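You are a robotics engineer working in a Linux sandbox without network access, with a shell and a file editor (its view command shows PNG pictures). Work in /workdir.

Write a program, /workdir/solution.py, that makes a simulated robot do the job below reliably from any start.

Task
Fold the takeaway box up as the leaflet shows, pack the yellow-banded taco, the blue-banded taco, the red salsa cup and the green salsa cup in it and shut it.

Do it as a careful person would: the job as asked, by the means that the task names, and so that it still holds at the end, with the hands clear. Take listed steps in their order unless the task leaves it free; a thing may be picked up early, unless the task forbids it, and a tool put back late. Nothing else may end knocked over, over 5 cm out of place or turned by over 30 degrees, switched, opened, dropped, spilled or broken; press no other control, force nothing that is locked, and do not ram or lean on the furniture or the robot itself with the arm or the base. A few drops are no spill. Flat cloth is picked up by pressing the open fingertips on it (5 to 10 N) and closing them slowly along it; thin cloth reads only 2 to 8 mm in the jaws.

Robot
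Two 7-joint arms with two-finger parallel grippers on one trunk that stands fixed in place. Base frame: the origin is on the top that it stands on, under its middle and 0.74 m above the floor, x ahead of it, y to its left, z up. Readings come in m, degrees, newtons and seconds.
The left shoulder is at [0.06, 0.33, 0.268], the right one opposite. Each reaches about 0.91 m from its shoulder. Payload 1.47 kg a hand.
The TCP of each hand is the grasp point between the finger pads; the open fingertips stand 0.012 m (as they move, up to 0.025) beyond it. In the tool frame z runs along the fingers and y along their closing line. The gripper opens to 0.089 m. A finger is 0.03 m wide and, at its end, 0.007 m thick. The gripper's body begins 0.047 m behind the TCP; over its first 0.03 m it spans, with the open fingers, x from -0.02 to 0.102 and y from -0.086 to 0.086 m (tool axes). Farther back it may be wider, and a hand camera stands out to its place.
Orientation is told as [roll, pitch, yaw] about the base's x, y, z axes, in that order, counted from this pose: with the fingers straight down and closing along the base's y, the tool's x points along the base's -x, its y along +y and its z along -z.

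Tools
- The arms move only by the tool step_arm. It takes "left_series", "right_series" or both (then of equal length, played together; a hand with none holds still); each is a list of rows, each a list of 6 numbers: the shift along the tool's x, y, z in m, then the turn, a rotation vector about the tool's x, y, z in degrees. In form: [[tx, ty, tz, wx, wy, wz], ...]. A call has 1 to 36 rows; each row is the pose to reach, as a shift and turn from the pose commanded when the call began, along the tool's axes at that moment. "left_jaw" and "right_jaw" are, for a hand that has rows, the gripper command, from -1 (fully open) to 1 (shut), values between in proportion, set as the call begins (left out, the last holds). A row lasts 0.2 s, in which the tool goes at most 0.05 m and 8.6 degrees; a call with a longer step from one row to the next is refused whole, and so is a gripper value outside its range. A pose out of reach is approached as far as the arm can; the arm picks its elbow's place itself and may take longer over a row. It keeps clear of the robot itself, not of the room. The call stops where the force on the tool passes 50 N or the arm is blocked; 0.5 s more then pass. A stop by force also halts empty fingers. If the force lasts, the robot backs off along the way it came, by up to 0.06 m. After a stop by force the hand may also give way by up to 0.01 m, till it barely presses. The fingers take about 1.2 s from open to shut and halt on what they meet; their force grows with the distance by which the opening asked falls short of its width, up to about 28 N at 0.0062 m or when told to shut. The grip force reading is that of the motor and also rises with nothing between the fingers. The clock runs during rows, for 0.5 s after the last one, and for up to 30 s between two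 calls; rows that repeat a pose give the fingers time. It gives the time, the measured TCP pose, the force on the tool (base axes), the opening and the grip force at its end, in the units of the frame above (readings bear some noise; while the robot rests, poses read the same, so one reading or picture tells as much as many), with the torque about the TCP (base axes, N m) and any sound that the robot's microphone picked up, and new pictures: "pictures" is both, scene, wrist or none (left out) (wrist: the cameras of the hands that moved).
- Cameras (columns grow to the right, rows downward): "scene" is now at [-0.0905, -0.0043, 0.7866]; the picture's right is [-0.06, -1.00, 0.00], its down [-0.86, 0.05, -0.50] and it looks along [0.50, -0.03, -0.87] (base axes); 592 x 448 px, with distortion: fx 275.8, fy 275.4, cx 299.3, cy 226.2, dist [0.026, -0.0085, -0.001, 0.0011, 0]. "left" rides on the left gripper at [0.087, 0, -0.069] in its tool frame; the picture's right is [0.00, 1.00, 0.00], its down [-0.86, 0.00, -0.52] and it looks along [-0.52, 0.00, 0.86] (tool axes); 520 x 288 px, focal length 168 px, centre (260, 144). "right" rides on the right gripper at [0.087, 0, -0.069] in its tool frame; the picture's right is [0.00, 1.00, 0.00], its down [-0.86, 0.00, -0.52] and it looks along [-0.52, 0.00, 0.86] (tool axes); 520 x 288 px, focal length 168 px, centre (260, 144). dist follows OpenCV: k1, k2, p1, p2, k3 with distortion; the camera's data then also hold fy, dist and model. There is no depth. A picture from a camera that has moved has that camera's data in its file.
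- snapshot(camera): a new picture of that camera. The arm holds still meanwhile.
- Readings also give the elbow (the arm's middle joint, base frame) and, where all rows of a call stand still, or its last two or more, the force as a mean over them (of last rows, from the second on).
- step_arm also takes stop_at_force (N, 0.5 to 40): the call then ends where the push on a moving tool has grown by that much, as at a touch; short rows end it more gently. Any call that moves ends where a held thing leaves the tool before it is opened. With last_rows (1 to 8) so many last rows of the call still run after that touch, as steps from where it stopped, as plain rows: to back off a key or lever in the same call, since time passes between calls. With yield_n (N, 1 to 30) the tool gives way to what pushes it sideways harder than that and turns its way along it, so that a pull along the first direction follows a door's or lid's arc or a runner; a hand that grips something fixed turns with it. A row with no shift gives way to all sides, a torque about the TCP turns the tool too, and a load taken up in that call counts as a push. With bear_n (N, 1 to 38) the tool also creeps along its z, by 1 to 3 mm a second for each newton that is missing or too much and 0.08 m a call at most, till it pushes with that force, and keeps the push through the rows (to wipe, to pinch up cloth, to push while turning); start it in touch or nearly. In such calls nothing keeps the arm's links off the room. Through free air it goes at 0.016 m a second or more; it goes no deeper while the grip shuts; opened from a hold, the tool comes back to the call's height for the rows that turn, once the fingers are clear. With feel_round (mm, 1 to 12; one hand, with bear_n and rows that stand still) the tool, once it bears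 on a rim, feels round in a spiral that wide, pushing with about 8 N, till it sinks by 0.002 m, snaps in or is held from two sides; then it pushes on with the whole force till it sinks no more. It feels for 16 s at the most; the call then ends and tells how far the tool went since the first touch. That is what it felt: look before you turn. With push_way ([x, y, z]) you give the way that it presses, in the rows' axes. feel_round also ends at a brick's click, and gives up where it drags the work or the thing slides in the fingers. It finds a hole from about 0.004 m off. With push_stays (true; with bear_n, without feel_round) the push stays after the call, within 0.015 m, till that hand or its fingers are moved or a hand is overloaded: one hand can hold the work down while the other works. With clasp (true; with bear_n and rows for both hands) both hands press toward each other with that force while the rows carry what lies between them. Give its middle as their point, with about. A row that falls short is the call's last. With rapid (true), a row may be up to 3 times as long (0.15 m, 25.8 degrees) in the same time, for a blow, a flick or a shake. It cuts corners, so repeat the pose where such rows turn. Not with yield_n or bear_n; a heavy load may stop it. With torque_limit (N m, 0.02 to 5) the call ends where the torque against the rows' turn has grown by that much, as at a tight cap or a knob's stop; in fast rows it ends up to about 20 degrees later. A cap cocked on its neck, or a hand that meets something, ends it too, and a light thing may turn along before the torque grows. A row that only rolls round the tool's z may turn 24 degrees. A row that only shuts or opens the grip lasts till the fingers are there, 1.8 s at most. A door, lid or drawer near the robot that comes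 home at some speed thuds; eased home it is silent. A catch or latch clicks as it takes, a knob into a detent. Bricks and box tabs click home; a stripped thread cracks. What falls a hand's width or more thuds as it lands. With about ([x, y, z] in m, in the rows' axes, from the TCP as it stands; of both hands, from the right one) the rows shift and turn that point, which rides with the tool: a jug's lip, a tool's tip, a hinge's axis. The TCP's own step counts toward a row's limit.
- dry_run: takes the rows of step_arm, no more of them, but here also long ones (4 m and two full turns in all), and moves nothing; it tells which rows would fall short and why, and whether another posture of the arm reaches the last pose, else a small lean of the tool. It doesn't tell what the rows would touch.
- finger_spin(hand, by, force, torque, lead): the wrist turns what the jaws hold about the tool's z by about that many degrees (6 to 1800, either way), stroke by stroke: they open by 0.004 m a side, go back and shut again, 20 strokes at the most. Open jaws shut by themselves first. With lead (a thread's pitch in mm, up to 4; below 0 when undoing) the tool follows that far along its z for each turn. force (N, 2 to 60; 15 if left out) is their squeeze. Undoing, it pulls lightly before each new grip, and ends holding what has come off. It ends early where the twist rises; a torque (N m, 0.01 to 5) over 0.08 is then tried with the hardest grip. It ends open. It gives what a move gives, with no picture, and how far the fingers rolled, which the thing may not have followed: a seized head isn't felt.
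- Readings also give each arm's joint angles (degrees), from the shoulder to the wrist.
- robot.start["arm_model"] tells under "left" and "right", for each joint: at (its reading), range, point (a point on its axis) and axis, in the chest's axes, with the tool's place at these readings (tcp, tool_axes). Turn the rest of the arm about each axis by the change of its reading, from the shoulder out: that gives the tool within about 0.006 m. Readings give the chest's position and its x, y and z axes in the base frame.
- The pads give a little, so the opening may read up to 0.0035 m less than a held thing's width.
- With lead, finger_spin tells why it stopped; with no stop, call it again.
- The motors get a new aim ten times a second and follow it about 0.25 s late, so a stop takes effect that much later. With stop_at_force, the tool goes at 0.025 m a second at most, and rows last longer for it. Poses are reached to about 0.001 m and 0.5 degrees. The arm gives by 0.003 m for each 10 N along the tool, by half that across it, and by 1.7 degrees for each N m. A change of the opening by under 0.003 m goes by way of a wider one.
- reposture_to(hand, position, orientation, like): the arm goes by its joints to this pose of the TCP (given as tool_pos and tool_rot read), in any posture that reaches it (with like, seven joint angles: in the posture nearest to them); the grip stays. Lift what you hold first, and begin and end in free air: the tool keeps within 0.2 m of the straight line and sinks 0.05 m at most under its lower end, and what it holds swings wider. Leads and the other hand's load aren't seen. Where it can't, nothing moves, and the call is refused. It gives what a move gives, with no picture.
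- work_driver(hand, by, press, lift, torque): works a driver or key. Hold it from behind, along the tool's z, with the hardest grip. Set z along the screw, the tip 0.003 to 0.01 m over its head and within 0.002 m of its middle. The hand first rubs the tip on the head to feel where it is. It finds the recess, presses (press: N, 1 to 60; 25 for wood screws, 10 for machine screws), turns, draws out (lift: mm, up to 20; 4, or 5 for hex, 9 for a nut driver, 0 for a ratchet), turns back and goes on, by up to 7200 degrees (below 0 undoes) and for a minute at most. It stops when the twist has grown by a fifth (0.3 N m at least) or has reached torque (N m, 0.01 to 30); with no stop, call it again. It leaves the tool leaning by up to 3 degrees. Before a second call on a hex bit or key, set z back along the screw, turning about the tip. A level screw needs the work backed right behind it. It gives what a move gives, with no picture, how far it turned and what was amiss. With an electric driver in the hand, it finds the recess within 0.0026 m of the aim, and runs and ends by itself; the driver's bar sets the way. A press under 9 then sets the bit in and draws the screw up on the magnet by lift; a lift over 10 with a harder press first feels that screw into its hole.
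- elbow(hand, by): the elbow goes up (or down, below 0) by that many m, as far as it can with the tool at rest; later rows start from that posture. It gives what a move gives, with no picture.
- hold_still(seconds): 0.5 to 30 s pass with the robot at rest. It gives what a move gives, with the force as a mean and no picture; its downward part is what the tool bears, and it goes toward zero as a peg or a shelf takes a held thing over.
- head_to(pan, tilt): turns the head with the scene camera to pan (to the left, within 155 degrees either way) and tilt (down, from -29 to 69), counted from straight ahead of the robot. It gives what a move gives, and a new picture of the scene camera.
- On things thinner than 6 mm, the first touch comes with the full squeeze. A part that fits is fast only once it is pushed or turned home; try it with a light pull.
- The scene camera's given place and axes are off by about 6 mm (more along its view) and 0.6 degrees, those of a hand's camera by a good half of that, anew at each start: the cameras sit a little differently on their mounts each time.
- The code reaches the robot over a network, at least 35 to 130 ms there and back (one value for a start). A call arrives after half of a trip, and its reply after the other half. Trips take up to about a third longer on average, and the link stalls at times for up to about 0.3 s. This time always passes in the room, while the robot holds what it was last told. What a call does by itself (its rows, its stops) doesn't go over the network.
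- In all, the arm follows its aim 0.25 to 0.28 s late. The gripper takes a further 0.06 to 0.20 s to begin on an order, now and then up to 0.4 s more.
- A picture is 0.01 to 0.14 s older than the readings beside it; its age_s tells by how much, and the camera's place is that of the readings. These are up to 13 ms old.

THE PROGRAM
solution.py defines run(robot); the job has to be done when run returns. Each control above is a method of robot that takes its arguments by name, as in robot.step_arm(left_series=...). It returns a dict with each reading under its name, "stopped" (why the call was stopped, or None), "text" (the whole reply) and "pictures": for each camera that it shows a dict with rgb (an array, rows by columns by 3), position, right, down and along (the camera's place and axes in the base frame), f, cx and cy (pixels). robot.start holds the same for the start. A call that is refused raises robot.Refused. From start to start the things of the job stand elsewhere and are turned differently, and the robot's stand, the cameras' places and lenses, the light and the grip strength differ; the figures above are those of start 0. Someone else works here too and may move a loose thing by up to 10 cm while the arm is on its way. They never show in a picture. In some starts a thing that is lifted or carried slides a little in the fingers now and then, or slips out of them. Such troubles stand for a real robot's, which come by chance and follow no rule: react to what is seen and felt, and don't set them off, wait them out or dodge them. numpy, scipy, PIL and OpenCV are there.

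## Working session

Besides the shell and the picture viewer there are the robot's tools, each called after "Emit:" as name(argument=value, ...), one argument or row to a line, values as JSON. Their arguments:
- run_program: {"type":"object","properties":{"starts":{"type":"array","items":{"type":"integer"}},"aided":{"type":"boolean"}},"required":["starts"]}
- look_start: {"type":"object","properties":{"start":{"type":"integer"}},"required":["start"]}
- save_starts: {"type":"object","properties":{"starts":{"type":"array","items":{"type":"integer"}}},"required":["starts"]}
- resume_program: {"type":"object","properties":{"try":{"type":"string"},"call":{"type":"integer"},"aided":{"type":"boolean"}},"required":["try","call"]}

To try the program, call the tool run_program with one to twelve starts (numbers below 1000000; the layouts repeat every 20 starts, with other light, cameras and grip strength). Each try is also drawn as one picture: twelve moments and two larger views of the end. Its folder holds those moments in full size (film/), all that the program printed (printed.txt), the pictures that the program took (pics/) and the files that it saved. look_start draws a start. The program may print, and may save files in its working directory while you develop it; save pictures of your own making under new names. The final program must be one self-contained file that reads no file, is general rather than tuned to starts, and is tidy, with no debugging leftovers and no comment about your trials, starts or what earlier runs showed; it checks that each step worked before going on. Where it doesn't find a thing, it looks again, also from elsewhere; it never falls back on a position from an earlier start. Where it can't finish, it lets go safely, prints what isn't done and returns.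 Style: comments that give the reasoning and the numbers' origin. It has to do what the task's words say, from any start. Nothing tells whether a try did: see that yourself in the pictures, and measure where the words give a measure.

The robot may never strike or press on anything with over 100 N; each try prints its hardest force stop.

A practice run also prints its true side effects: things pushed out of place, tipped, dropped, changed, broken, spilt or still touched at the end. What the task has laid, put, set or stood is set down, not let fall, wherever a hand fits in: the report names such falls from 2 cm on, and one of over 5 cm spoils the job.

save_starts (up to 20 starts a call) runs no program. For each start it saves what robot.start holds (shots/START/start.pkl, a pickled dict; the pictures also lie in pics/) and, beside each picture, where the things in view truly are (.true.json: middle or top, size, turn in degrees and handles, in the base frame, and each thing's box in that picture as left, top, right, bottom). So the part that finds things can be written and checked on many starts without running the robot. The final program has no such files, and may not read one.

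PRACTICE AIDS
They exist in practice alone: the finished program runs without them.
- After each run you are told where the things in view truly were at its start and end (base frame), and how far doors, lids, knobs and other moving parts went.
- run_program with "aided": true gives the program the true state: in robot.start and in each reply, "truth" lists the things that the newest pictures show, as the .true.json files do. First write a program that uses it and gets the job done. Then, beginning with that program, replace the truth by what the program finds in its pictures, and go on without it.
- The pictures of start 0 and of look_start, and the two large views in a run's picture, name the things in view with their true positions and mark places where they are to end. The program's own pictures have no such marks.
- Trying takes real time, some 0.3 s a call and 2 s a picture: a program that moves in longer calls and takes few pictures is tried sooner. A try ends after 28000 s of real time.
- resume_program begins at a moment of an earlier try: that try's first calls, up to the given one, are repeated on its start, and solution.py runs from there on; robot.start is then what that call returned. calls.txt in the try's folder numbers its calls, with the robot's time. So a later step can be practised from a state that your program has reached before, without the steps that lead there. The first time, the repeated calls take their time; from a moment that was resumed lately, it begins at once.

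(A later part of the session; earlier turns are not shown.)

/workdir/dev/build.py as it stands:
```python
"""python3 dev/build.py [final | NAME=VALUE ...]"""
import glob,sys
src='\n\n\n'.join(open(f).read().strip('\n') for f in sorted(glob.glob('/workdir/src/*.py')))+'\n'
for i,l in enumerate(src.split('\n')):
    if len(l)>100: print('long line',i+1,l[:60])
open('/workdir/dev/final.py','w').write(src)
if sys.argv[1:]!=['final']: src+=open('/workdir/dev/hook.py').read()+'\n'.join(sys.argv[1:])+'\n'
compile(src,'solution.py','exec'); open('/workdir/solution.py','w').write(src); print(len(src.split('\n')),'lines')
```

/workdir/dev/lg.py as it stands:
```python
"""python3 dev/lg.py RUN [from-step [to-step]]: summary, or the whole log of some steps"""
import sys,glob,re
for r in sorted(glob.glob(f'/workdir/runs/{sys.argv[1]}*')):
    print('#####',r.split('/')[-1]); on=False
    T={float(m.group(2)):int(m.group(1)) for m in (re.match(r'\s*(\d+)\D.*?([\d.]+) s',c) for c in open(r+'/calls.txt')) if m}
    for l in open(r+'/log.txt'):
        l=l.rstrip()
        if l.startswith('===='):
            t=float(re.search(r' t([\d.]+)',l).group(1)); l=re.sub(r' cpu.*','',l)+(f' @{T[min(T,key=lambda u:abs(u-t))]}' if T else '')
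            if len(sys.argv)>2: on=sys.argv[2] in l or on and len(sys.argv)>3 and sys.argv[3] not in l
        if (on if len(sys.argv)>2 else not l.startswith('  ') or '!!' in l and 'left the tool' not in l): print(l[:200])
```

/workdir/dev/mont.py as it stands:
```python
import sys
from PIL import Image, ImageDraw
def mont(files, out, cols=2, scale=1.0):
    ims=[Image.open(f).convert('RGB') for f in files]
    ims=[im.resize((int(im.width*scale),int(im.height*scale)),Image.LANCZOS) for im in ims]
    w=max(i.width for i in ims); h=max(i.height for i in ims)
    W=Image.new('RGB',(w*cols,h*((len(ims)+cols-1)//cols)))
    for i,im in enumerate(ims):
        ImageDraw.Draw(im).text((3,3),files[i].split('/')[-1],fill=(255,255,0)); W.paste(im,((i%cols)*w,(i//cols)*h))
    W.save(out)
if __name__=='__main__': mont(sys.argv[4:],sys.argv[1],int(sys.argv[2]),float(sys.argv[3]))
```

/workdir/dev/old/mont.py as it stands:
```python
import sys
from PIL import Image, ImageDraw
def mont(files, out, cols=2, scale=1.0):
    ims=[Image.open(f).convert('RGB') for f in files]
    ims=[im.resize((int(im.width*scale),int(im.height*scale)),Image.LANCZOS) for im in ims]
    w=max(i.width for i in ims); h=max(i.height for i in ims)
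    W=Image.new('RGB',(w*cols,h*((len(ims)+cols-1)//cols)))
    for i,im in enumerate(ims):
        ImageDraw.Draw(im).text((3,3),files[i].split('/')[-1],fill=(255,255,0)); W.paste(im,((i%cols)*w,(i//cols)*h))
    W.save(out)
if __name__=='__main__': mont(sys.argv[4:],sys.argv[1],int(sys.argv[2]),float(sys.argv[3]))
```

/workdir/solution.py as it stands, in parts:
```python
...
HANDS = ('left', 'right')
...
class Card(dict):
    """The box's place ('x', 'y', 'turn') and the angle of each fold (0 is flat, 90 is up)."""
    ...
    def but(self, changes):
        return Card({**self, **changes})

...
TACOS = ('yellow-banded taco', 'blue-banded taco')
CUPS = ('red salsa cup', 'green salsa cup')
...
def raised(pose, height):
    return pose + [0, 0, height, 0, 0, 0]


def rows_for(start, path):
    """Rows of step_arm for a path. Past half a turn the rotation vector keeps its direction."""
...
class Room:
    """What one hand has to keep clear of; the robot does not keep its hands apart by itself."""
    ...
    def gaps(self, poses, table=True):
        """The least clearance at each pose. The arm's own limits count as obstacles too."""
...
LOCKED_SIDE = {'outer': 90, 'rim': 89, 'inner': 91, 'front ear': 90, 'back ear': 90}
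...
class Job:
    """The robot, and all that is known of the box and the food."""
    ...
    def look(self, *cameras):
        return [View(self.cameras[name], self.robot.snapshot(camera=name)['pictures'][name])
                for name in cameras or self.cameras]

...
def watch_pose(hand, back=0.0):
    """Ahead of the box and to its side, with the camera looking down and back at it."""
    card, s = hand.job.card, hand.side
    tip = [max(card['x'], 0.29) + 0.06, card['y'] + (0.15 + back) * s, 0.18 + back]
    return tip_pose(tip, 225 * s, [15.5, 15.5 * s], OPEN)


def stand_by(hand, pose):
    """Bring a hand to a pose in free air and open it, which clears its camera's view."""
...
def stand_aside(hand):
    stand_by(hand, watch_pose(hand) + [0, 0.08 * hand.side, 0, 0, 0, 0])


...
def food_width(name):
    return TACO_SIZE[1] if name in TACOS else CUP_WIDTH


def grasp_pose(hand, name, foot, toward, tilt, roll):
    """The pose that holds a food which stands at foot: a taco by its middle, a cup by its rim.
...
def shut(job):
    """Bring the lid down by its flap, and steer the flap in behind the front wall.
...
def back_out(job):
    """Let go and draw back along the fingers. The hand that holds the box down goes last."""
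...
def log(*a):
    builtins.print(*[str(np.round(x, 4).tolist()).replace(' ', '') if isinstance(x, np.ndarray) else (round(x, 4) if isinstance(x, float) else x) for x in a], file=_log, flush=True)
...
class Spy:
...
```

```bash
cd /workdir; python3 dev/lg.py 073_start11 "pack the red" | head -42; python3 dev/lg.py 073_start19 "pack the red" | head -30; python3 dev/lg.py 073_start19 "shut the" | head -60
```

```text
##### 073_start11
==== pack the red salsa cup t917.1 @443
  stand_by:3T t920 R[60,-229,180] e[-1,1,0] F[0,0,0] w88.8 g0
  go_over:17 t924 L[-189,201,112] e[0,0,2] F[0,0,0] w68.4 g0
SIGHT red [1.0,0.0,-0.0]
  close_in:24 t925 L[-190,201,55] e[0,1,0] F[0,0,0] w68.4 g0
SIGHT red [2.0,0.0,-0.0]
  close_in:21 t926 L[-189,199,54] e[0,-1,0] F[0,0,1] w68.4 g0
  close_in:22F t928 L[-189,200,19] e[0,0,0] F[0,0,-1] w68.4 g0
  squeeze:10J t931 L[-191,200,16] e[0,0,0] F[0,0,0] w44.9 g11
  squeeze:21J t932 L[-190,200,17] e[0,0,0] F[0,0,0] w53.9 g0
  squeeze:10J t934 L[-191,200,16] e[0,0,0] F[0,0,0] w44.9 g13
  squeeze:15 t936 L[-191,200,28] e[0,0,0] F[0,0,0] w44.9 g14
  pack:18 t937 L[-191,200,46] e[0,0,1] F[0,0,0] w44.9 g14
   !! step_arm ['stopped in row 8 (left hand): the held thing left the tool; the commanded pose is now the measured one']
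  pack:22T t941 L[-75,201,109] e[0,0,0] F[0,0,0] w42.8 g0
PRINT While trying to pack the red salsa cup: the left hand was stopped: stopped in row 8 (left hand): the held thing left the tool; the commanded pose is now the measured one.
  stand_by:3T t943 L[57,148,169] e[1,1,0] F[0,-1,0] w40.0 g0
  stand_by:6J t946 L[59,150,179] e[0,0,0] F[0,0,0] w88.6 g0
  stand_by:3T t948 R[61,-148,179] e[0,2,0] F[0,1,0] w88.8 g0
REVIEW t948.6 at[0.315,0.001,-0] err[0.4,0.5,-0.1] fit0.92 front=90 back=84 LO=90 LR=89 LI=91 LFE=90 LBE=90 RO=90 RR=89/93 RI=91/86 RFE=90 RBE=90
FOOD yelIN[-3,-57,17]y-1t0 bluIN[1,-19,17]y-1t0 red? gre[1,-1]
  stand_by:3T t952 R[61,-228,180] e[-1,2,0] F[0,-1,0] w88.8 g0
  stand_by:3T t955 L[39,441,258] e[-1,1,0] F[0,1,0] w88.6 g0
  go_over:17 t958 L[-65,279,111] e[0,-2,0] F[0,-1,0] w68.8 g0
SIGHT red None
PRINT While trying to pack the red salsa cup: the red salsa cup is gone.
  stand_by:3T t960 L[58,148,175] e[1,-1,1] F[0,0,0] w68.8 g0
  stand_by:6J t962 L[60,150,181] e[1,-1,1] F[0,0,0] w88.7 g0
  stand_by:3T t964 R[61,-149,179] e[1,1,-1] F[0,1,0] w88.8 g0
REVIEW t963.6 at[0.316,0.001,-0] err[0.6,0.7,-0.1] fit0.93 front=91 back=84 LO=90 LR=89 LI=91 LFE=90 LBE=90 RO=90 RR=89/93 RI=91/86 RFE=90 RBE=90
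FOOD yelIN[-3,-57,17]y-1t0 bluIN[1,-19,17]y-1t0 red[0,-4]t77 gre[2,0]
  stand_by:3T t967 R[62,-230,180] e[0,0,0] F[0,-1,0] w88.8 g0
  go_over:17 t969 L[-75,260,110] e[0,1,-1] F[-1,0,0] w69.1 g0
SIGHT red [10.0,13.0,0.0]
  go_over:17 t972 L[-64,278,110] e[1,0,0] F[0,0,0] w69.1 g0
SIGHT red None
PRINT While trying to pack the red salsa cup: the red salsa cup is gone.
  stand_by:3T t974 L[55,148,175] e[-2,-1,1] F[0,0,0] w69.1 g0
  stand_by:6J t976 L[57,150,181] e[-2,-1,1] F[0,0,0] w88.8 g0
  stand_by:3T t978 R[61,-149,180] e[0,0,0] F[0,1,0] w88.8 g0
REVIEW t977.6 at[0.316,0.001,-0] err[0.5,0.9,-0.0] fit0.92 front=91 back=84 LO=90 LR=89 LI=91 LFE=90 LBE=90 RO=90 RR=89/93 RI=91/86 RFE=90 RBE=90
##### 073_start19
==== pack the red salsa cup t843.9 @404
  stand_by:3T t847 R[59,-231,181] e[-1,-1,1] F[0,0,0] w88.7 g0
  go_over:17 t850 L[-100,260,111] e[1,0,1] F[0,0,0] w68.7 g0
SIGHT red [-0.0,-2.0,-0.0]
  close_in:24 t851 L[-102,260,55] e[0,0,-1] F[0,0,0] w68.7 g0
SIGHT red [0.0,-2.0,-0.0]
  close_in:21 t852 L[-102,259,56] e[0,-1,-1] F[-1,0,1] w68.7 g0
  close_in:22F t854 L[-101,262,19] e[1,3,-3] F[0,1,1] w68.7 g0
  squeeze:10J t857 L[-102,262,14] e[1,3,-3] F[0,0,0] w45.4 g11
  squeeze:21J t858 L[-102,262,16] e[1,3,-3] F[0,0,0] w54.0 g0
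  squeeze:10J t860 L[-102,262,15] e[1,3,-2] F[0,0,0] w45.4 g14
  squeeze:15 t862 L[-104,262,27] e[-1,2,-2] F[0,0,0] w45.4 g14
  pack:18 t863 L[-102,262,46] e[1,2,-1] F[0,1,0] w45.4 g13
   !! step_arm ['stopped in row 10 (left hand): the held thing left the tool; the commanded pose is now the measured one']
  pack:22T t867 L[0,104,111] e[0,0,0] F[-1,-2,1] w40.1 g0
PRINT While trying to pack the red salsa cup: the left hand was stopped: stopped in row 10 (left hand): the held thing left the tool; the commanded pose is now the measured one.
  stand_by:3T t870 L[59,151,169] e[2,4,0] F[0,0,0] w40.1 g0
  stand_by:6J t874 L[61,150,180] e[1,0,0] F[0,0,0] w88.3 g0
  stand_by:3T t875 R[58,-149,179] e[-1,1,-1] F[0,1,0] w88.7 g0
REVIEW t876.0 at[0.345,-0.021,0] err[2.3,-0.3,0.0] fit0.91 front=90 back=84 LO=90 LR=89 LI=91 LFE=90 LBE=90 RO=90 RR=89/82 RI=91/97 RFE=90 RBE=90
FOOD yelIN[-4,-58,17]y-0t0 bluIN[-1,-19,17]y-0t0 red[0,-2] gre[35,-22]
  stand_by:3T t879 R[60,-228,181] e[0,2,1] F[0,0,0] w88.7 g0
  go_over:17 t882 L[-38,211,110] e[0,1,0] F[0,0,0] w68.5 g0
SIGHT red [-0.0,-2.0,-0.0]
  close_in:24 t884 L[-39,212,55] e[0,2,-1] F[0,-1,0] w68.5 g0
SIGHT red [0.0,-2.0,-0.0]
  close_in:21 t884 L[-38,209,56] e[0,0,0] F[0,-1,0] w68.5 g0
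  close_in:22F t887 L[-39,210,21] e[-1,1,0] F[0,0,-1] w68.5 g0
  squeeze:10J t889 L[-40,210,17] e[-1,1,0] F[0,0,0] w44.5 g10
##### 073_start19
==== shut the lid t1095.7 @536
  stand_by:3T t1099 R[56,-233,180] e[-2,-3,0] F[0,0,0] w88.8 g0
  shut:37T t1103 L[-84,12,242] e[0,0,2] F[0,0,0] w62.3 g0
  shut:39 t1106 L[-66,11,195] e[0,-1,-1] F[0,0,1] w62.3 g0
  shut:42 t1107 L[-44,12,190] e[1,0,1] F[-1,0,1] w62.3 g0
  shut:42 t1109 L[-20,12,179] e[1,-1,1] F[-1,-1,2] w62.3 g1
  shut:42 t1110 L[-3,12,167] e[0,0,1] F[-1,0,0] w62.3 g1
  shut:42 t1112 L[9,12,153] e[-1,0,1] F[-1,0,1] w62.3 g0
  shut:44T t1121 R[-95,-19,31] e[0,1,0] F[0,1,0] w49.4 g0
  shut:45 t1122 R[-80,-12,24] e[0,0,0] F[0,0,0] w49.4 g0
  shut:46 t1123 R[-80,-12,25] e[1,1,0] F[1,0,0] w49.4 g0
  shut:51 t1125 L[18,12,122] e[2,-1,2] F[-2,0,8] w62.3 g1
  shut:51 t1127 L[22,12,119] e[8,0,14] F[1,11,27] w63.2 g3
  shut:51 t1128 L[24,12,116] e[12,-1,22] F[5,13,42] w63.3 g2
   !! step_arm ['stopped in row 4 (left hand): the force on the tool passed its limit at 51 N (the readings are from after the stop); the commanded pose is now the measured one']
  shut:53 t1129 L[21,13,113] e[0,0,0] F[1,15,49] w62.8 g2
PRINT While trying to shut the lid: the left hand was stopped: stopped in row 4 (left hand): the force on the tool passed its limit at 51 N (the readings are from after the stop); the commanded pose i
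  back_out:10 t1131 R[-94,-20,92] e[-1,1,0] F[0,-1,0] w49.4 g0 L[21,13,113] e[0,0,0] F[0,1,7] w63.3 g3
  back_out:7J t1134 L[22,13,120] e[0,0,1] F[1,0,1] w83.6 g0
  back_out:10 t1136 L[31,17,186] e[-3,0,-3] F[0,0,1] w83.6 g0
  stand_by:3T t1138 L[60,148,176] e[-1,-1,-2] F[0,0,0] w83.6 g0
  stand_by:6J t1141 L[62,150,180] e[0,0,0] F[0,0,0] w88.2 g0
  stand_by:3T t1150 R[56,-147,170] e[0,0,0] F[0,0,0] w49.4 g0
  stand_by:6J t1153 R[59,-150,180] e[0,0,0] F[0,0,0] w88.8 g0
REVIEW t1152.9 at[0.377,-0.025,1] err[1.6,-0.8,0.1] fit0.99 front=89 back=90 lid=16 tuck=55 LO=90 LR=89 LI=91 LFE=90 LBE=90 LW=94 RO=90 RR=89/82 RI=91/97 RFE=90 RBE=90 RW=95
FOOD yelIN[-10,-59,17]y-1t0 bluIN[-6,-20,17]y-1t0 redIN[-37,41,18]y31t0 greIN[16,41,18]y74t0
  stand_by:3T t1156 R[54,-229,180] e[-1,2,0] F[0,0,0] w88.8 g0
  shut:37T t1160 L[-32,10,227] e[0,-2,-1] F[0,0,0] w61.1 g0
  shut:39 t1163 L[-18,11,179] e[1,-1,0] F[0,0,1] w61.1 g0
  shut:42 t1165 L[-45,13,186] e[0,1,-1] F[0,0,0] w61.1 g0
  shut:42 t1166 L[-19,11,175] e[1,0,0] F[0,0,1] w61.1 g0
  shut:42 t1168 L[-4,11,163] e[-1,-1,-1] F[0,0,1] w61.1 g0
  shut:42 t1169 L[11,14,150] e[0,1,1] F[0,0,2] w61.1 g1
  shut:44T t1178 R[-94,-20,32] e[1,0,0] F[-1,1,1] w49.6 g0
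  shut:45 t1179 R[-81,-12,26] e[0,0,1] F[-2,0,-1] w50.1 g0
  shut:46 t1180 R[-81,-12,26] e[0,-1,1] F[0,0,0] w49.5 g0
  shut:51 t1182 L[17,11,121] e[2,0,1] F[3,1,3] w62.5 g2
  shut:51 t1183 L[17,12,106] e[2,-1,1] F[4,0,3] w62.5 g2
  shut:51 t1184 L[16,12,96] e[2,-1,2] F[4,0,3] w62.5 g3 R[-79,-12,26] e[-1,-1,1] F[-3,0,1] w50.0 g0
  shut:53 t1186 L[17,11,88] e[1,-2,2] F[2,1,4] w62.8 g3
  shut:53 t1187 L[20,12,81] e[0,-2,3] F[1,-2,4] w63.1 g3
  shut:53 t1189 L[24,14,73] e[-1,-1,1] F[-1,-1,3] w63.6 g4
  shut:55 t1191 L[31,12,70] e[-1,-1,2] F[-1,0,6] w64.6 g7
   !! step_arm ['stopped in row 4 (left hand): the held thing left the tool; the commanded pose is now the measured one']
  shut:56 t1193 R[-78,-12,25] e[0,-1,0] F[0,0,0] w49.8 g0
  shut:56 t1195 L[47,12,63] e[1,-1,2] F[-2,0,3] w62.1 g2
  shut:56 t1195 L[47,12,63] e[1,-1,2] F[-2,0,3] w62.1 g2
  shut:57 t1197 L[47,12,58] e[3,-1,2] F[0,-1,3] w61.6 g0
  shut:59 t1215 L[57,11,151] e[0,-2,2] F[0,0,0] w61.6 g0
  shut:60 t1216 R[-93,-32,88] e[1,-3,2] F[0,-1,0] w49.8 g0
  stand_by:3T t1219 L[63,147,175] e[2,1,3] F[0,0,0] w61.6 g0
  stand_by:6J t1221 L[63,148,180] e[0,0,0] F[0,0,0] w88.6 g0
  stand_by:3T t1230 R[54,-148,170] e[0,0,0] F[0,0,0] w49.8 g0
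  stand_by:3T t1230 R[54,-148,170] e[0,0,0] F[0,0,0] w49.8 g0
  stand_by:6J t1233 R[57,-151,180] e[0,0,0] F[0,0,0] w88.9 g0
REVIEW t1233.4 at[0.382,-0.023,-1] err[1.1,-0.3,0.1] fit0.97 front=89 back=92 lid=87/91 tuck=85/89 LO=90 LR=89 LI=91 LFE=90 LBE=90 LW=94 RO=90 RR=89/82 RI=91/97 RFE=90 RBE=90 RW=95
FOOD yelIN[-10,-61,17]y-1t0 bluIN[-7,-21,17]y-2t0 redIN[-37,42,18]y30t0 greIN[16,43,18]y73t0
PRINT The box is folded, packed and shut.
END cpu124 real1414
```

```bash
cd /workdir; python3 dev/lg.py 073_start6 "lock the right" | head -24; python3 dev/lg.py 073_start6 | grep -v "^  " | head -24;  python3 dev/lg.py 073_start5 "pack the green" | head -14; python3 dev/lg.py 073_start11 "raise the front" "crease the right" | head -70
```

```text
##### 073_start6
==== lock the right side t507.9 @220
  hold_floor:1T t512 L[9,47,104] e[0,0,1] F[0,0,0] w0.2 g23
  hold_floor:3F t516 L[-11,48,34] e[0,1,0] F[1,0,0] w0.2 g23
  hold_down:8F t518 L[-11,48,12] e[0,1,1] F[0,0,0] w0.2 g23
  hold_down:9 t520 L[-12,47,7] e[1,-2,6] F[-1,0,11] w0.2 g23
  hold_down:20 t521 L[-12,47,6] e[2,-2,9] F[-3,4,19] w0.2 g23
  hold_down:20 t522 L[-12,47,6] e[3,-4,10] F[-1,1,18] w0.2 g23
  square_walls:12T t527 R[-115,-180,127] e[0,1,0] F[0,0,0] w0.0 g23 L[-12,47,6] e[3,-4,10] F[-2,-1,18] w0.2 g22
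   !! step_arm ["right hand out of reach, approached as far as the arm can: row 5 (row 5: the arm would meet the robot's body; short by 0.013 m and 0.0 degrees)"]
  square_walls:13 t529 R[-115,-129,128] e[0,0,0] F[0,0,0] w0.0 g23 L[-12,47,6] e[3,-4,10] F[0,-1,20] w0.2 g22
PRINT While trying to lock the right side: the right hand cannot reach its place.
  back_out:10 t530 R[-121,-154,193] e[-1,-2,0] F[0,1,-1] w0.0 g22 L[-12,47,6] e[3,-4,10] F[-2,0,19] w0.2 g22
  back_out:10 t532 L[3,62,75] e[0,-2,2] F[1,0,0] w0.2 g23
  stand_by:3T t534 L[57,148,168] e[1,1,0] F[0,0,0] w0.2 g22
  stand_by:6J t537 L[60,151,179] e[1,1,-1] F[0,0,0] w88.8 g0
  stand_by:3T t542 R[58,-145,171] e[0,1,2] F[0,0,0] w0.0 g22
  stand_by:6J t546 R[61,-150,180] e[0,0,0] F[0,0,0] w88.4 g0
REVIEW t545.5 at[0.331,-0.081,-0] err[0.1,-1.6,-0.3] fit0.96 front=80 back=82 LR=53 LFE=91 LBE=89/85 RR=53/50 RFE=93/88 RBE=85
  hold_floor:1T t551 L[8,46,103] e[-1,-1,-1] F[0,0,0] w0.0 g23
  hold_floor:3F t556 L[-13,46,31] e[-2,-1,-2] F[0,-1,0] w0.0 g23
  hold_down:8F t557 L[-12,48,9] e[-1,1,-3] F[0,0,-1] w0.0 g22
  hold_down:9 t559 L[-12,48,6] e[0,-2,6] F[-2,3,14] w0.0 g22
  hold_down:20 t560 L[-12,47,6] e[1,-3,8] F[-3,3,18] w0.0 g22
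##### 073_start6
==== find the blank t0.0 @1
SURVEY t43.9 at[0.182,-0.068,30] err[-0.2,-1.4,-0.1] fit0.00
FOOD yel[0,-1]y1 blu[5,0]y23 red[0,-3] gre[-1,-2] edge 0.356
==== raise the front wall t43.9 @17
REVIEW t114.2 at[0.182,-0.068,30] err[0.2,-1.8,-0.1] fit0.96 front=93 LFE=-35 RFE=-35
==== crease the back wall t114.2 @45
REVIEW t138.8 at[0.371,-0.071,0] err[-0.9,-1.4,-0.0] fit0.96 front=94 LFE=-35 RFE=-35
REVIEW t203.9 at[0.371,-0.072,0] err[0.3,-1.3,0.1] fit0.97 front=92 back=37 LFE=-36 RFE=-35
==== crease the right rim t203.9 @88
REVIEW t228.7 at[0.328,-0.081,0] err[0.2,-1.4,0.1] fit0.98 front=92 back=35 LFE=-35 RFE=-35
REVIEW t272.5 at[0.328,-0.081,0] err[0.0,-1.1,0.2] fit0.96 front=92 back=35 LFE=-36 RR=52 RFE=-34
==== crease the left rim t272.5 @121
REVIEW t317.3 at[0.328,-0.081,0] err[0.3,-1.2,0.0] fit0.96 front=93 back=35 LR=53 LFE=-35 RR=52 RFE=-34
==== raise the back wall t317.3 @142
REVIEW t376.8 at[0.331,-0.080,-0] err[-0.5,-0.4,0.0] fit0.94 front=93 back=87 LR=53 LFE=-35 LBE=-12 RR=52 RFE=-34 RBE=-13
==== fold the left ears in t376.8 @164
REVIEW t443.7 at[0.331,-0.081,-0] err[-0.1,-0.8,-0.2] fit0.97 front=81 back=82 LR=53 LFE=91/87 LBE=90/85 RR=52 RFE=-35 RBE=-13
==== fold the right ears in t443.7 @192
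REVIEW t507.9 at[0.331,-0.081,-0] err[-0.8,-0.8,-0.3] fit0.96 front=80 back=82 LR=53 LFE=91/87 LBE=90/85 RR=52 RFE=91 RBE=85
==== lock the right side t507.9 @220
PRINT While trying to lock the right side: the right hand cannot reach its place.
REVIEW t545.5 at[0.331,-0.081,-0] err[0.1,-1.6,-0.3] fit0.96 front=80 back=82 LR=53 LFE=91 LBE=89/85 RR=53/50 RFE=93/88 RBE=85
PRINT While trying to lock the right side: the right hand cannot reach its place.
##### 073_start5
==== pack the green salsa cup t880.4 @413
  stand_by:3T t883 R[61,-230,181] e[0,0,1] F[0,-1,0] w88.7 g0
  go_over:17 t887 L[-31,443,110] e[-1,0,-1] F[0,0,0] w69.0 g0
SIGHT gre [0.0,-0.0,-0.0]
  close_in:24 t888 L[-32,444,55] e[-1,0,0] F[0,0,0] w69.0 g0
SIGHT gre None
PRINT While trying to pack the green salsa cup: the green salsa cup is gone.
  stand_by:3T t892 L[57,149,174] e[-1,0,1] F[0,0,0] w69.0 g0
  stand_by:6J t894 L[58,150,180] e[-1,0,0] F[0,0,0] w88.9 g0
  stand_by:3T t896 R[60,-150,181] e[-1,0,1] F[0,1,0] w88.7 g0
REVIEW t896.1 at[0.340,0.031,-0] err[-0.7,0.1,-0.0] fit0.97 front=89 back=84 LO=90 LR=89 LI=91 LFE=90 LBE=90 RO=90 RR=89/85 RI=91 RFE=90 RBE=90
FOOD yelIN[-4,-59,17]y-1t0 bluIN[-7,-20,17]y-1t0 redIN[-31,42,18]y-21t0 gre?
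  stand_by:3T t899 R[61,-230,179] e[-1,0,-1] F[0,0,0] w88.7 g0
##### 073_start11
==== raise the front wall t44.1 @16
  fold_front:22T t50 R[176,-31,59] e[1,0,-1] F[0,0,0] w0.0 g21
  fold_front:23T t61 L[-20,-30,54] e[0,0,0] F[0,0,0] w88.9 g0
  fold_front:23T t61 L[-20,-30,54] e[0,0,0] F[0,0,0] w88.9 g0
  hold_down:8F t65 L[-20,-29,12] e[0,1,0] F[0,-1,1] w88.9 g0
  hold_down:9 t66 L[-20,-29,6] e[2,-1,5] F[1,2,10] w89.1 g0
  hold_down:20 t68 L[-20,-30,6] e[2,-2,10] F[-2,6,22] w89.1 g1
  hold_down:20 t69 L[-20,-30,6] e[2,-2,12] F[-2,7,28] w89.6 g2
  hold_down:20 t70 L[-20,-30,6] e[2,-3,14] F[-3,8,32] w89.6 g2
  hold_down:20 t71 L[-20,-31,6] e[2,-3,14] F[-2,9,34] w89.6 g2
  fold_front:26 t72 R[142,-32,6] e[-1,-2,0] F[0,0,0] w0.0 g22 L[-20,-31,6] e[2,-3,14] F[-2,9,34] w89.6 g2
  fold_front:27 t74 R[142,-31,2] e[-1,-1,0] F[1,0,0] w0.0 g22 L[-20,-31,6] e[2,-3,14] F[-1,9,34] w89.6 g2
  fold_front:29 t74 R[143,-30,0] e[0,0,0] F[1,0,0] w0.0 g22 L[-20,-31,6] e[2,-3,14] F[-1,9,34] w89.6 g2
  fold_front:32 t76 R[137,-31,2] e[5,-1,2] F[14,-5,0] w0.0 g22 L[-20,-31,6] e[2,-3,14] F[-1,9,34] w89.6 g1
   !! step_arm ['stopped in row 3 (left hand): the force on the tool passed its limit at 50 N (the readings are from after the stop); the commanded pose is now the measured one']
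  fold_front:32 t77 R[136,-30,2] e[0,0,0] F[16,-5,0] w0.0 g22 L[-22,-31,6] e[0,0,0] F[-2,9,34] w89.6 g0
PRINT While trying to raise the front wall: the right hand was stopped: stopped in row 3 (left hand): the force on the tool passed its limit at 50 N (the readings are from after the stop); the command
  back_out:10 t79 R[134,-30,72] e[0,0,-1] F[-1,-1,0] w0.0 g22
  back_out:10 t81 L[-37,-31,73] e[1,1,-1] F[-1,0,-1] w88.9 g0
  stand_by:3T t91 L[128,199,178] e[1,1,-2] F[0,0,0] w88.9 g0
  stand_by:3T t91 L[128,199,178] e[1,1,-2] F[0,0,0] w88.9 g0
  stand_by:3T t94 R[214,-86,170] e[0,1,1] F[0,0,0] w0.0 g22
  stand_by:6J t98 R[218,-89,180] e[0,0,0] F[0,0,0] w88.4 g0
REVIEW t98.0 at[0.166,-0.103,-17] err[0.1,1.0,0.0] fit0.99
  fold_front:22T t105 R[175,-31,60] e[0,-1,0] F[-1,0,0] w0.1 g23
  fold_front:23T t116 L[-21,-30,53] e[0,0,0] F[0,0,0] w88.9 g0
  fold_front:23T t116 L[-21,-30,53] e[0,0,0] F[0,0,0] w88.9 g0
  hold_down:8F t119 L[-21,-30,12] e[-1,0,1] F[0,0,-1] w88.9 g0
  hold_down:9 t121 L[-22,-29,7] e[0,-1,6] F[0,1,11] w89.2 g0
  hold_down:20 t122 L[-22,-29,6] e[0,-2,10] F[-2,6,24] w89.2 g1
  hold_down:20 t123 L[-21,-30,6] e[0,-2,12] F[-2,8,28] w89.7 g1
  hold_down:20 t125 L[-21,-30,6] e[0,-2,13] F[-2,8,31] w89.7 g2
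  hold_down:20 t126 L[-21,-30,6] e[0,-3,14] F[-3,8,33] w89.7 g2
  hold_down:20 t127 L[-21,-31,6] e[0,-3,14] F[-4,9,36] w89.7 g2
  fold_front:26 t128 R[142,-31,8] e[-1,-1,2] F[0,1,0] w0.1 g23 L[-21,-31,6] e[0,-3,14] F[-3,9,37] w89.7 g2
  fold_front:27 t129 R[143,-31,3] e[0,-1,1] F[0,0,0] w0.1 g23 L[-21,-31,6] e[0,-3,14] F[-4,9,36] w89.7 g2
  fold_front:29 t131 R[143,-31,0] e[0,-1,1] F[0,0,0] w0.1 g23 L[-21,-31,6] e[1,-4,14] F[-4,8,35] w89.7 g2
  fold_front:32 t133 R[137,-30,1] e[6,0,2] F[13,-3,0] w0.1 g22 L[-21,-31,6] e[1,-4,14] F[-3,8,35] w89.7 g1
  fold_front:32 t134 R[137,-29,2] e[7,1,3] F[17,-4,0] w0.1 g22 L[-22,-31,6] e[0,-4,14] F[-4,8,36] w89.7 g2
  fold_front:37 t136 R[130,-29,25] e[5,1,3] F[18,-4,2] w0.1 g22 L[-22,-31,6] e[0,-4,14] F[-5,9,36] w89.7 g2
  fold_front:38 t138 R[145,-30,6] e[0,0,0] F[-1,0,0] w0.1 g23 L[-22,-32,6] e[0,-4,14] F[-5,8,36] w89.7 g2
  fold_front:40 t140 R[136,-29,0] e[3,1,1] F[7,0,0] w0.1 g22 L[-22,-32,6] e[0,-4,14] F[-4,7,35] w89.7 g2
  fold_front:42 t144 R[80,-30,45] e[1,0,0] F[3,-2,0] w0.1 g22 L[-22,-32,6] e[0,-4,14] F[-4,7,35] w89.7 g2
  fold_front:45 t146 R[38,-29,21] e[4,1,7] F[5,-6,23] w0.1 g22 L[-22,-32,6] e[0,-4,14] F[-4,7,35] w89.7 g2
  fold_front:47 t161 R[136,-31,91] e[1,-1,1] F[-1,0,-1] w0.1 g23 L[-22,-32,6] e[0,-5,14] F[-4,7,35] w89.9 g2
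  lift_off:3 t162 L[-23,-32,9] e[0,0,0] F[0,0,0] w89.0 g0
  lift_off:4 t164 L[-22,-31,55] e[0,1,-1] F[0,0,-1] w89.0 g0
  stand_by:3T t166 R[217,-88,169] e[1,-1,0] F[0,-1,0] w0.1 g23
  stand_by:6J t169 R[221,-90,180] e[1,-1,0] F[0,0,0] w88.7 g0
  stand_by:3T t180 L[131,197,180] e[0,-1,0] F[0,0,0] w89.0 g0
  stand_by:3T t180 L[131,197,180] e[0,-1,0] F[0,0,0] w89.0 g0
REVIEW t179.7 at[0.165,-0.104,-17] err[0.3,0.4,-0.4] fit0.98 front=93 LFE=-34 RFE=-34
==== crease the back wall t179.7 @77
  carry:9T t186 R[60,-30,92] e[0,0,2] F[0,0,0] w40.3 g0
  pinch:2F t190 R[63,-32,32] e[0,-2,2] F[0,0,0] w40.3 g0
  pinch:3J t192 R[63,-32,32] e[0,-2,2] F[0,0,0] w2.6 g25
   !! step_arm ['right hand out of reach, approached as far as the arm can: row 23 (row 23: the arm would meet the other arm; short by 0.004 m and 0.0 degrees)']
  carry:16 t197 R[50,-38,29] e[0,0,0] F[1,-1,0] w2.6 g25
PRINT While trying to crease the back wall: the right hand cannot reach its place.
  back_out:7J t199 R[50,-38,29] e[0,0,0] F[0,0,0] w22.7 g0
  back_out:10 t201 R[46,-44,92] e[0,-6,-8] F[6,-4,-14] w22.7 g0 L[-20,46,188] e[1,-1,8] F[-6,5,13] w89.0 g0
  back_out:10 t203 L[-4,66,252] e[0,0,0] F[0,0,1] w89.0 g0
  stand_by:3T t206 L[59,151,181] e[-1,1,1] F[0,0,0] w89.0 g0
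  stand_by:3T t210 R[58,-145,168] e[1,1,0] F[0,0,0] w22.7 g0
  stand_by:6J t213 R[60,-150,179] e[0,0,-1] F[0,0,0] w89.0 g0
REVIEW t213.3 at[0.360,-0.005,-1] err[0.4,0.1,-0.3] fit0.96 front=93 LFE=-34 RFE=-34
  carry:9T t221 R[60,-31,90] e[0,-1,-1] F[0,0,0] w40.2 g0
  pinch:2F t225 R[62,-29,30] e[-1,1,0] F[0,1,0] w40.2 g0
  pinch:3J t228 R[62,-29,29] e[-1,1,0] F[0,0,0] w3.0 g25
```

```bash
cd /workdir; python3 dev/lg.py 073_start19 | grep -A12 "pack the green" | cut -c1-220; for s in 0 2 7 8; do python3 dev/lg.py 073_start$s | grep -B3 -A2 "shut the lid" | grep -v FOOD| cut -c1-200; python3 dev/lg.py 073_start$s "shut the" | grep "shut:5" | awk '{printf "%s ", $5}'; echo; done; ls runs/073_start19/pics | grep png | tail -22 | tr '\n' ' '
```

```text
==== pack the green salsa cup t917.4 @453
SIGHT gre [0.0,-2.0,-0.0]
SIGHT gre [1.0,-1.0,-0.0]
SIGHT gre [0.0,-2.0,-0.0]
SIGHT gre [-0.0,-1.0,-0.0]
REVIEW t960.4 at[0.345,-0.021,0] err[2.1,-0.1,0.1] fit0.92 front=90 back=84 LO=90 LR=89 LI=91 LFE=90 LBE=90 RO=90 RR=89/82 RI=91/97 RFE=90 RBE=90
FOOD yelIN[-4,-58,17]y-0t0 bluIN[-1,-19,17]y-0t0 redIN[-28,41,18]y29t0 greIN[24,42,18]y74t0
==== fold the left wing in t960.4 @483
REVIEW t1009.2 at[0.345,-0.021,0] err[1.9,-0.7,-0.2] fit0.92 front=90 back=84 LO=90 LR=89 LI=91 LFE=90 LBE=90 LW=98 RO=90 RR=89/82 RI=91/97 RFE=90 RBE=90
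FOOD yelIN[-3,-58,17]y-0t0 bluIN[-1,-19,17]y-0t0 redIN[-29,41,18]y30t0 greIN[23,43,18]y75t0
==== fold the right wing in t1009.2 @501
REVIEW t1056.9 at[0.343,-0.021,1] err[1.3,-0.6,0.2] fit0.93 front=90 back=85 LO=90 LR=89 LI=91 LFE=90 LBE=90 LW=98 RO=90 RR=89/82 RI=91/97 RFE=90 RBE=90 RW=96
FOOD yelIN[-3,-58,17]y-1t0 bluIN[-1,-19,17]y-1t0 redIN[-28,41,18]y29t0 greIN[24,42,18]y74t0
==== crease the flap t984.4 @470
REVIEW t1023.4 at[0.321,0.001,0] err[1.6,0.1,0.1] fit0.98 front=89 back=88 tuck=45 LO=90 LR=89 LI=91 LFE=90 LBE=90 LW=94 RO=90 RR=89/82 RI=91/98 RFE=90 RBE=90 RW=95
==== shut the lid t1023.4 @487
REVIEW t1103.6 at[0.334,0.004,-0] err[1.3,0.7,-0.2] fit0.97 front=89 back=92 lid=88 tuck=85/89 LO=90 LR=89 LI=91 LFE=90 LBE=90 LW=94 RO=90 RR=89/82 RI=91/98 RFE=90 RBE=90 RW=95
F[3,0,3] F[3,0,3] F[4,0,3] F[4,0,3] F[1,-1,4] F[0,-2,4] F[-1,1,9] F[-4,1,8] F[0,-1,0] F[-1,0,4] F[-1,0,4] F[1,1,1] 
==== crease the flap t1026.8 @483
REVIEW t1066.2 at[0.332,0.001,-0] err[-0.3,-0.2,0.2] fit0.96 front=88 back=84 tuck=52 LO=90 LR=89/84 LI=91/96 LFE=90 LBE=90 LW=96 RO=90 RR=89 RI=91 RFE=90 RBE=90 RW=93
==== shut the lid t1066.2 @500
REVIEW t1148.3 at[0.335,0.001,-0] err[0.2,-0.9,0.0] fit0.98 front=89 back=92 lid=86/91 tuck=85/89 LO=90 LR=89/84 LI=91/96 LFE=90 LBE=90 LW=96 RO=90 RR=89 RI=91 RFE=90 RBE=90 RW=93
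F[1,0,3] F[2,-1,5] F[2,-1,6] F[2,1,6] F[2,2,6] F[2,2,5] F[0,1,7] F[0,0,-1] F[-1,-1,2] F[-1,-1,2] F[0,-1,4] F[0,1,0] 
==== crease the flap t1014.0 @485
REVIEW t1052.6 at[0.329,0.017,0] err[0.3,-0.2,0.3] fit0.98 front=88 back=85 tuck=48 LO=90 LR=89 LI=91 LFE=90 LBE=90 LW=95 RO=90 RR=89/81 RI=91/98 RFE=90 RBE=90 RW=93
==== shut the lid t1052.6 @502
REVIEW t1134.9 at[0.334,0.016,0] err[0.1,-0.1,-0.0] fit0.98 front=89 back=92 lid=86/91 tuck=85/89 LO=90 LR=89 LI=91 LFE=90 LBE=90 LW=95 RO=90 RR=89/81 RI=91/98 RFE=90 RBE=90 RW=93
F[2,1,3] F[1,0,3] F[2,-1,7] F[2,-2,6] F[2,-1,6] F[3,-1,5] F[-3,0,-1] F[2,1,7] F[2,1,7] F[0,0,0] F[0,0,1] F[0,0,1] F[-2,1,7] F[0,-1,0] 
==== crease the flap t991.9 @472
REVIEW t1030.8 at[0.330,-0.003,-1] err[-0.7,0.1,-0.1] fit0.98 front=89 back=83 tuck=52 LO=90 LR=89 LI=91/87 LFE=90 LBE=90 LW=95 RO=90 RR=89 RI=91 RFE=90 RBE=90 RW=93
==== shut the lid t1030.8 @489
REVIEW t1113.0 at[0.345,-0.004,-1] err[0.6,0.9,0.1] fit0.98 front=90 back=92 lid=87/91 tuck=90 LO=90 LR=89 LI=91/87 LFE=90 LBE=90 LW=95 RO=90 RR=89 RI=91 RFE=90 RBE=90 RW=93
F[3,3,24] F[0,3,26] F[0,0,1] F[1,0,5] F[1,0,5] F[2,2,7] F[2,0,5] F[0,-1,4] F[-3,3,13] F[-5,1,14] F[0,-1,0] F[-1,-2,5] F[-1,-2,5] F[1,0,0] 
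538_left.png 539_right.png 541_left.png 542_scene.png 555_scene.png 556_left.png 557_right.png 560_left.png 561_scene.png 572_scene.png 573_left.png 574_right.png 577_left.png 578_scene.png 600_scene.png 601_left.png 602_right.png 605_left.png 606_scene.png 637_scene.png 638_left.png 639_right.png 
```

```bash
cd /workdir; ls runs/073_start5/pics | grep png | tail -32 | tr '\n' ' '; echo; ls runs/073_start11/pics | grep png | tail -32 | tr '\n' ' '
```

```text
436_left.png 437_scene.png 444_left.png 448_scene.png 449_left.png 450_right.png 454_left.png 456_left.png 460_scene.png 461_left.png 462_right.png 465_left.png 466_scene.png 469_left.png 471_left.png 475_scene.png 476_left.png 477_right.png 480_left.png 481_scene.png 484_left.png 486_left.png 490_scene.png 491_left.png 492_right.png 495_left.png 496_scene.png 499_left.png 501_left.png 505_scene.png 506_left.png 507_right.png 
457_scene.png 464_right.png 468_scene.png 469_left.png 470_right.png 473_right.png 474_scene.png 479_right.png 482_scene.png 483_left.png 484_right.png 488_left.png 490_left.png 504_scene.png 505_left.png 506_right.png 509_left.png 510_scene.png 513_left.png 517_scene.png 518_left.png 519_right.png 523_left.png 526_left.png 530_scene.png 531_left.png 532_right.png 536_left.png 539_left.png 543_scene.png 544_left.png 545_right.png 
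```

```bash
cd /workdir; P=runs/073_start5/pics; Q=runs/073_start11/pics; R=runs/073_start19/pics; python3 dev/mont.py /tmp/a.png 3 1.0 $P/454_left.png $P/456_left.png $P/461_left.png $Q/505_left.png $Q/513_left.png $Q/523_left.png $R/573_left.png $R/574_right.png $R/577_left.png;  python3 dev/lg.py 073_start8 "shut the" | head -24
```

```text
##### 073_start8
==== shut the lid t1030.8 @489
  stand_by:3T t1033 R[64,-229,181] e[0,0,1] F[0,-1,0] w88.9 g0
  shut:37T t1038 L[-94,10,238] e[-1,-2,-2] F[0,-1,0] w61.7 g0
  shut:39 t1041 L[-77,11,195] e[-1,-1,-1] F[0,0,0] w61.7 g0
  shut:42 t1043 L[-44,12,188] e[0,0,-1] F[0,0,1] w62.2 g0
  shut:42 t1044 L[-20,11,176] e[0,-1,-1] F[-1,0,2] w62.2 g0
  shut:42 t1046 L[-3,12,164] e[0,-1,-1] F[0,0,2] w62.2 g0
  shut:42 t1047 L[10,13,151] e[-1,0,0] F[-1,1,2] w62.8 g3
  shut:44T t1056 R[-94,-21,32] e[0,-1,0] F[1,0,0] w49.9 g0
  shut:45 t1057 R[-81,-13,26] e[0,-1,2] F[-1,0,0] w49.9 g0
  shut:46 t1058 R[-81,-12,25] e[0,-1,0] F[-1,0,0] w49.9 g0
  shut:51 t1060 L[22,12,134] e[6,0,12] F[3,3,24] w69.6 g27
  shut:51 t1061 L[17,13,118] e[3,0,11] F[0,3,26] w70.5 g24
   !! step_arm ['stopped in row 3 (left hand): the held thing left the tool; the commanded pose is now the measured one']
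  shut:51 t1064 R[-78,-11,25] e[0,0,0] F[0,0,1] w49.9 g0
  shut:51 t1065 L[15,12,95] e[2,0,2] F[1,0,5] w63.5 g3
  shut:51 t1065 L[15,12,95] e[2,0,2] F[1,0,5] w63.5 g3
  shut:53 t1067 L[17,12,86] e[1,0,1] F[2,2,7] w64.3 g5
  shut:53 t1068 L[20,12,79] e[1,-1,1] F[2,0,5] w63.6 g3
  shut:53 t1069 L[22,12,73] e[-2,-1,1] F[0,-1,4] w64.1 g4
  shut:55 t1072 L[31,12,71] e[-2,-1,3] F[-3,3,13] w66.5 g15
  shut:56 t1074 L[44,10,66] e[-3,-3,4] F[-5,1,14] w66.5 g16
   !! step_arm ['stopped in row 5 (left hand): the held thing left the tool; the commanded pose is now the measured one']
```

View /tmp/a.png

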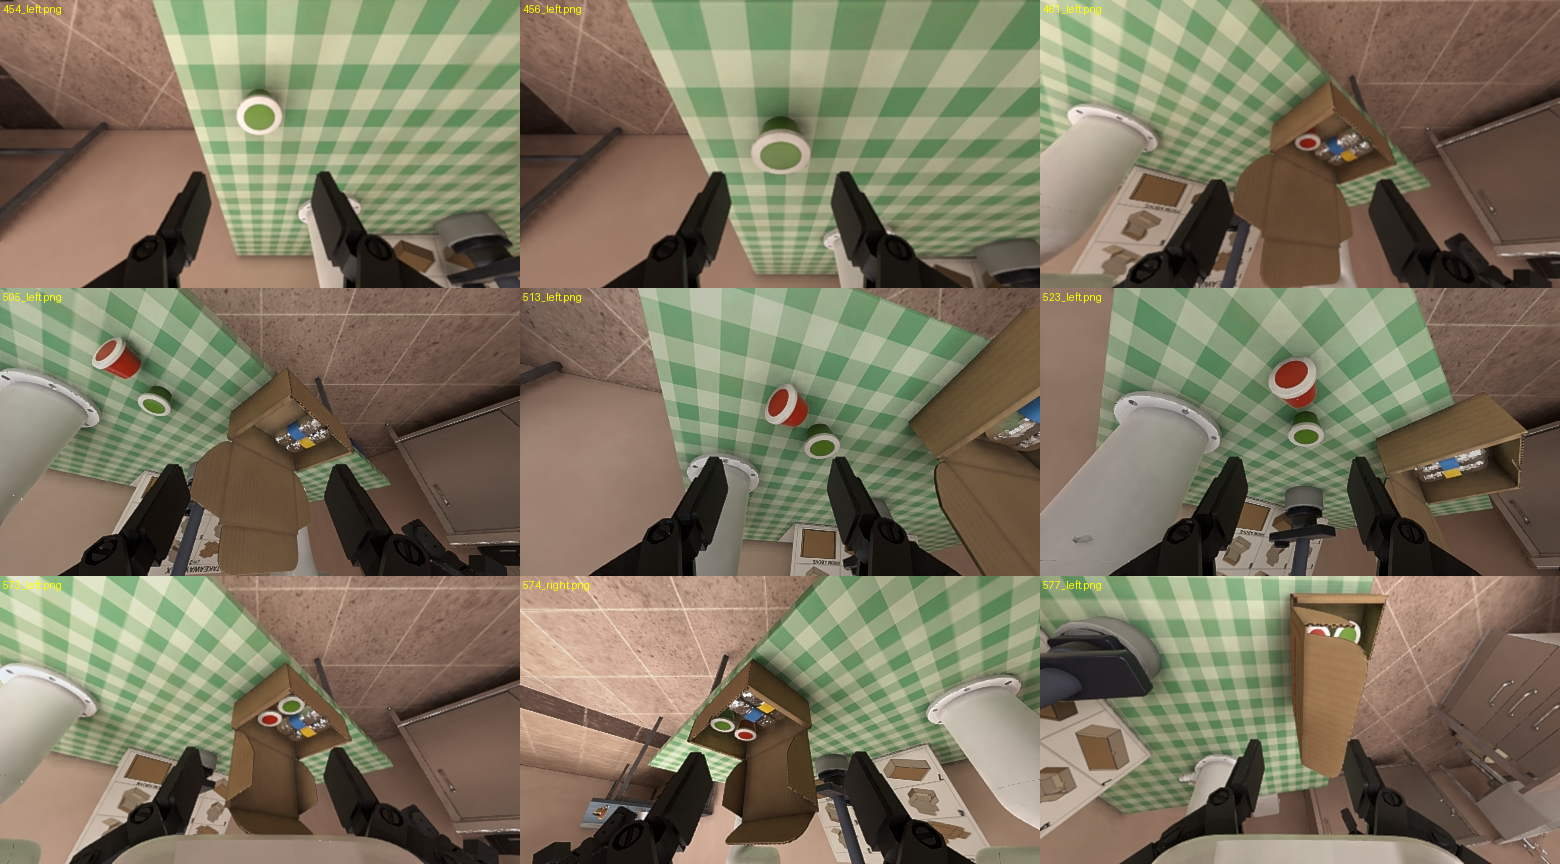

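```bash
cd /workdir; cat > /tmp/exp.py <<'E'
def folded(x,y):
    c={'x':x,'y':y,'front':90,'back':85}
    for h in HANDS: c.update({f'{h} {k}':v for k,v in LOCKED_SIDE.items()})
    return Card(c)
def run(robot):
    global confirm, review
    job=Job(Spy(robot)); job.edge=.41
    confirm=lambda h:None
    def review(h):
        for hand in (h,h.other): stand_by(hand,watch_pose(hand))
    for hand in sorted(job.hands.values(), key=lambda hand: hand.side * hand.aim[1]):
        stand_by(hand, np.array([0.40, 0.28 * hand.side, 0.26, 180 * hand.side, 0, 0]))
    job.robot.head_to(pan=0, tilt=62)
    if abs(robot.start['right_tool_pos'][0]-MARK)<.002:
        job.wait=lambda s:job.look('scene','left')
        for x,y in [(.344,-.021),(.33,0),(.315,0),(.315,-.03),(.345,-.05),(.315,.03),(.35,.0)]:
            job.card=folded(x,y).but({'tuck':50,'left wing':95,'right wing':95}); log('CASE',x,y)
            review(job.left)
            try: shut(job)
            except Upset as e:
                log('UPSET',e); job.look('scene','left','right'); back_out(job)
        return
    job.card=folded(.335,0); review(job.left)
    for h in job.hands.values(): stand_aside(h)
    out=open('grid.pkl','wb')
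    cases=[('t',.053,-.225,156),('t',.158,-.267,101),('t',.043,-.164,147),('t',.076,-.187,151),('t',.112,-.494,-22),('t',.057,-.479,-73),('t',.095,-.182,42),('t',.079,-.167,-168),('t',.151,-.193,-50),('c',.025,.221,0),('c',.098,.193,0)]
    for kind,x,y,yaw in cases:
        name=TACOS[0] if kind=='t' else CUPS[0]; foot=np.array([x,y,0.])
        ways=itertools.product((yaw,yaw+180),(-50,-38,-25,-12,0,12,20,28),(0,-8,8,-15,15)) if kind=='t' else itertools.product(range(0,360,30),(-38,-25,0,12,28),(0,))
        ways=list(ways)
        for hand in job.hands.values():
            room=Room(hand,food_width(name)+.024)
            for g in ways:
                p=grasp_pose(hand,name,foot,*g)
                gap=min(room.gaps(p[None],table=False)[0],room.gaps(raised(p,.09)[None])[0])
                if gap<-.035: continue
                mid=np.r_[max(x,.17),y*.9 if abs(y)<.33 else y*1.1,.22,p[3],p[4]/2,p[5]/2]; up=hand.aim+[0,0,.12,0,0,0]
                path=[up,(up+mid)/2,mid,raised(p,.09),p]
                t=robot.dry_run(**{f'{hand.name}_series':rows_for(hand.aim,path)})['text']
                pickle.dump(((kind,x,y,yaw),hand.name,g,p,gap,t),out); out.flush()
MARK=0.5439
E
python3 dev/build.py; cat /tmp/exp.py >> solution.py
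```

```text
1960 lines
```

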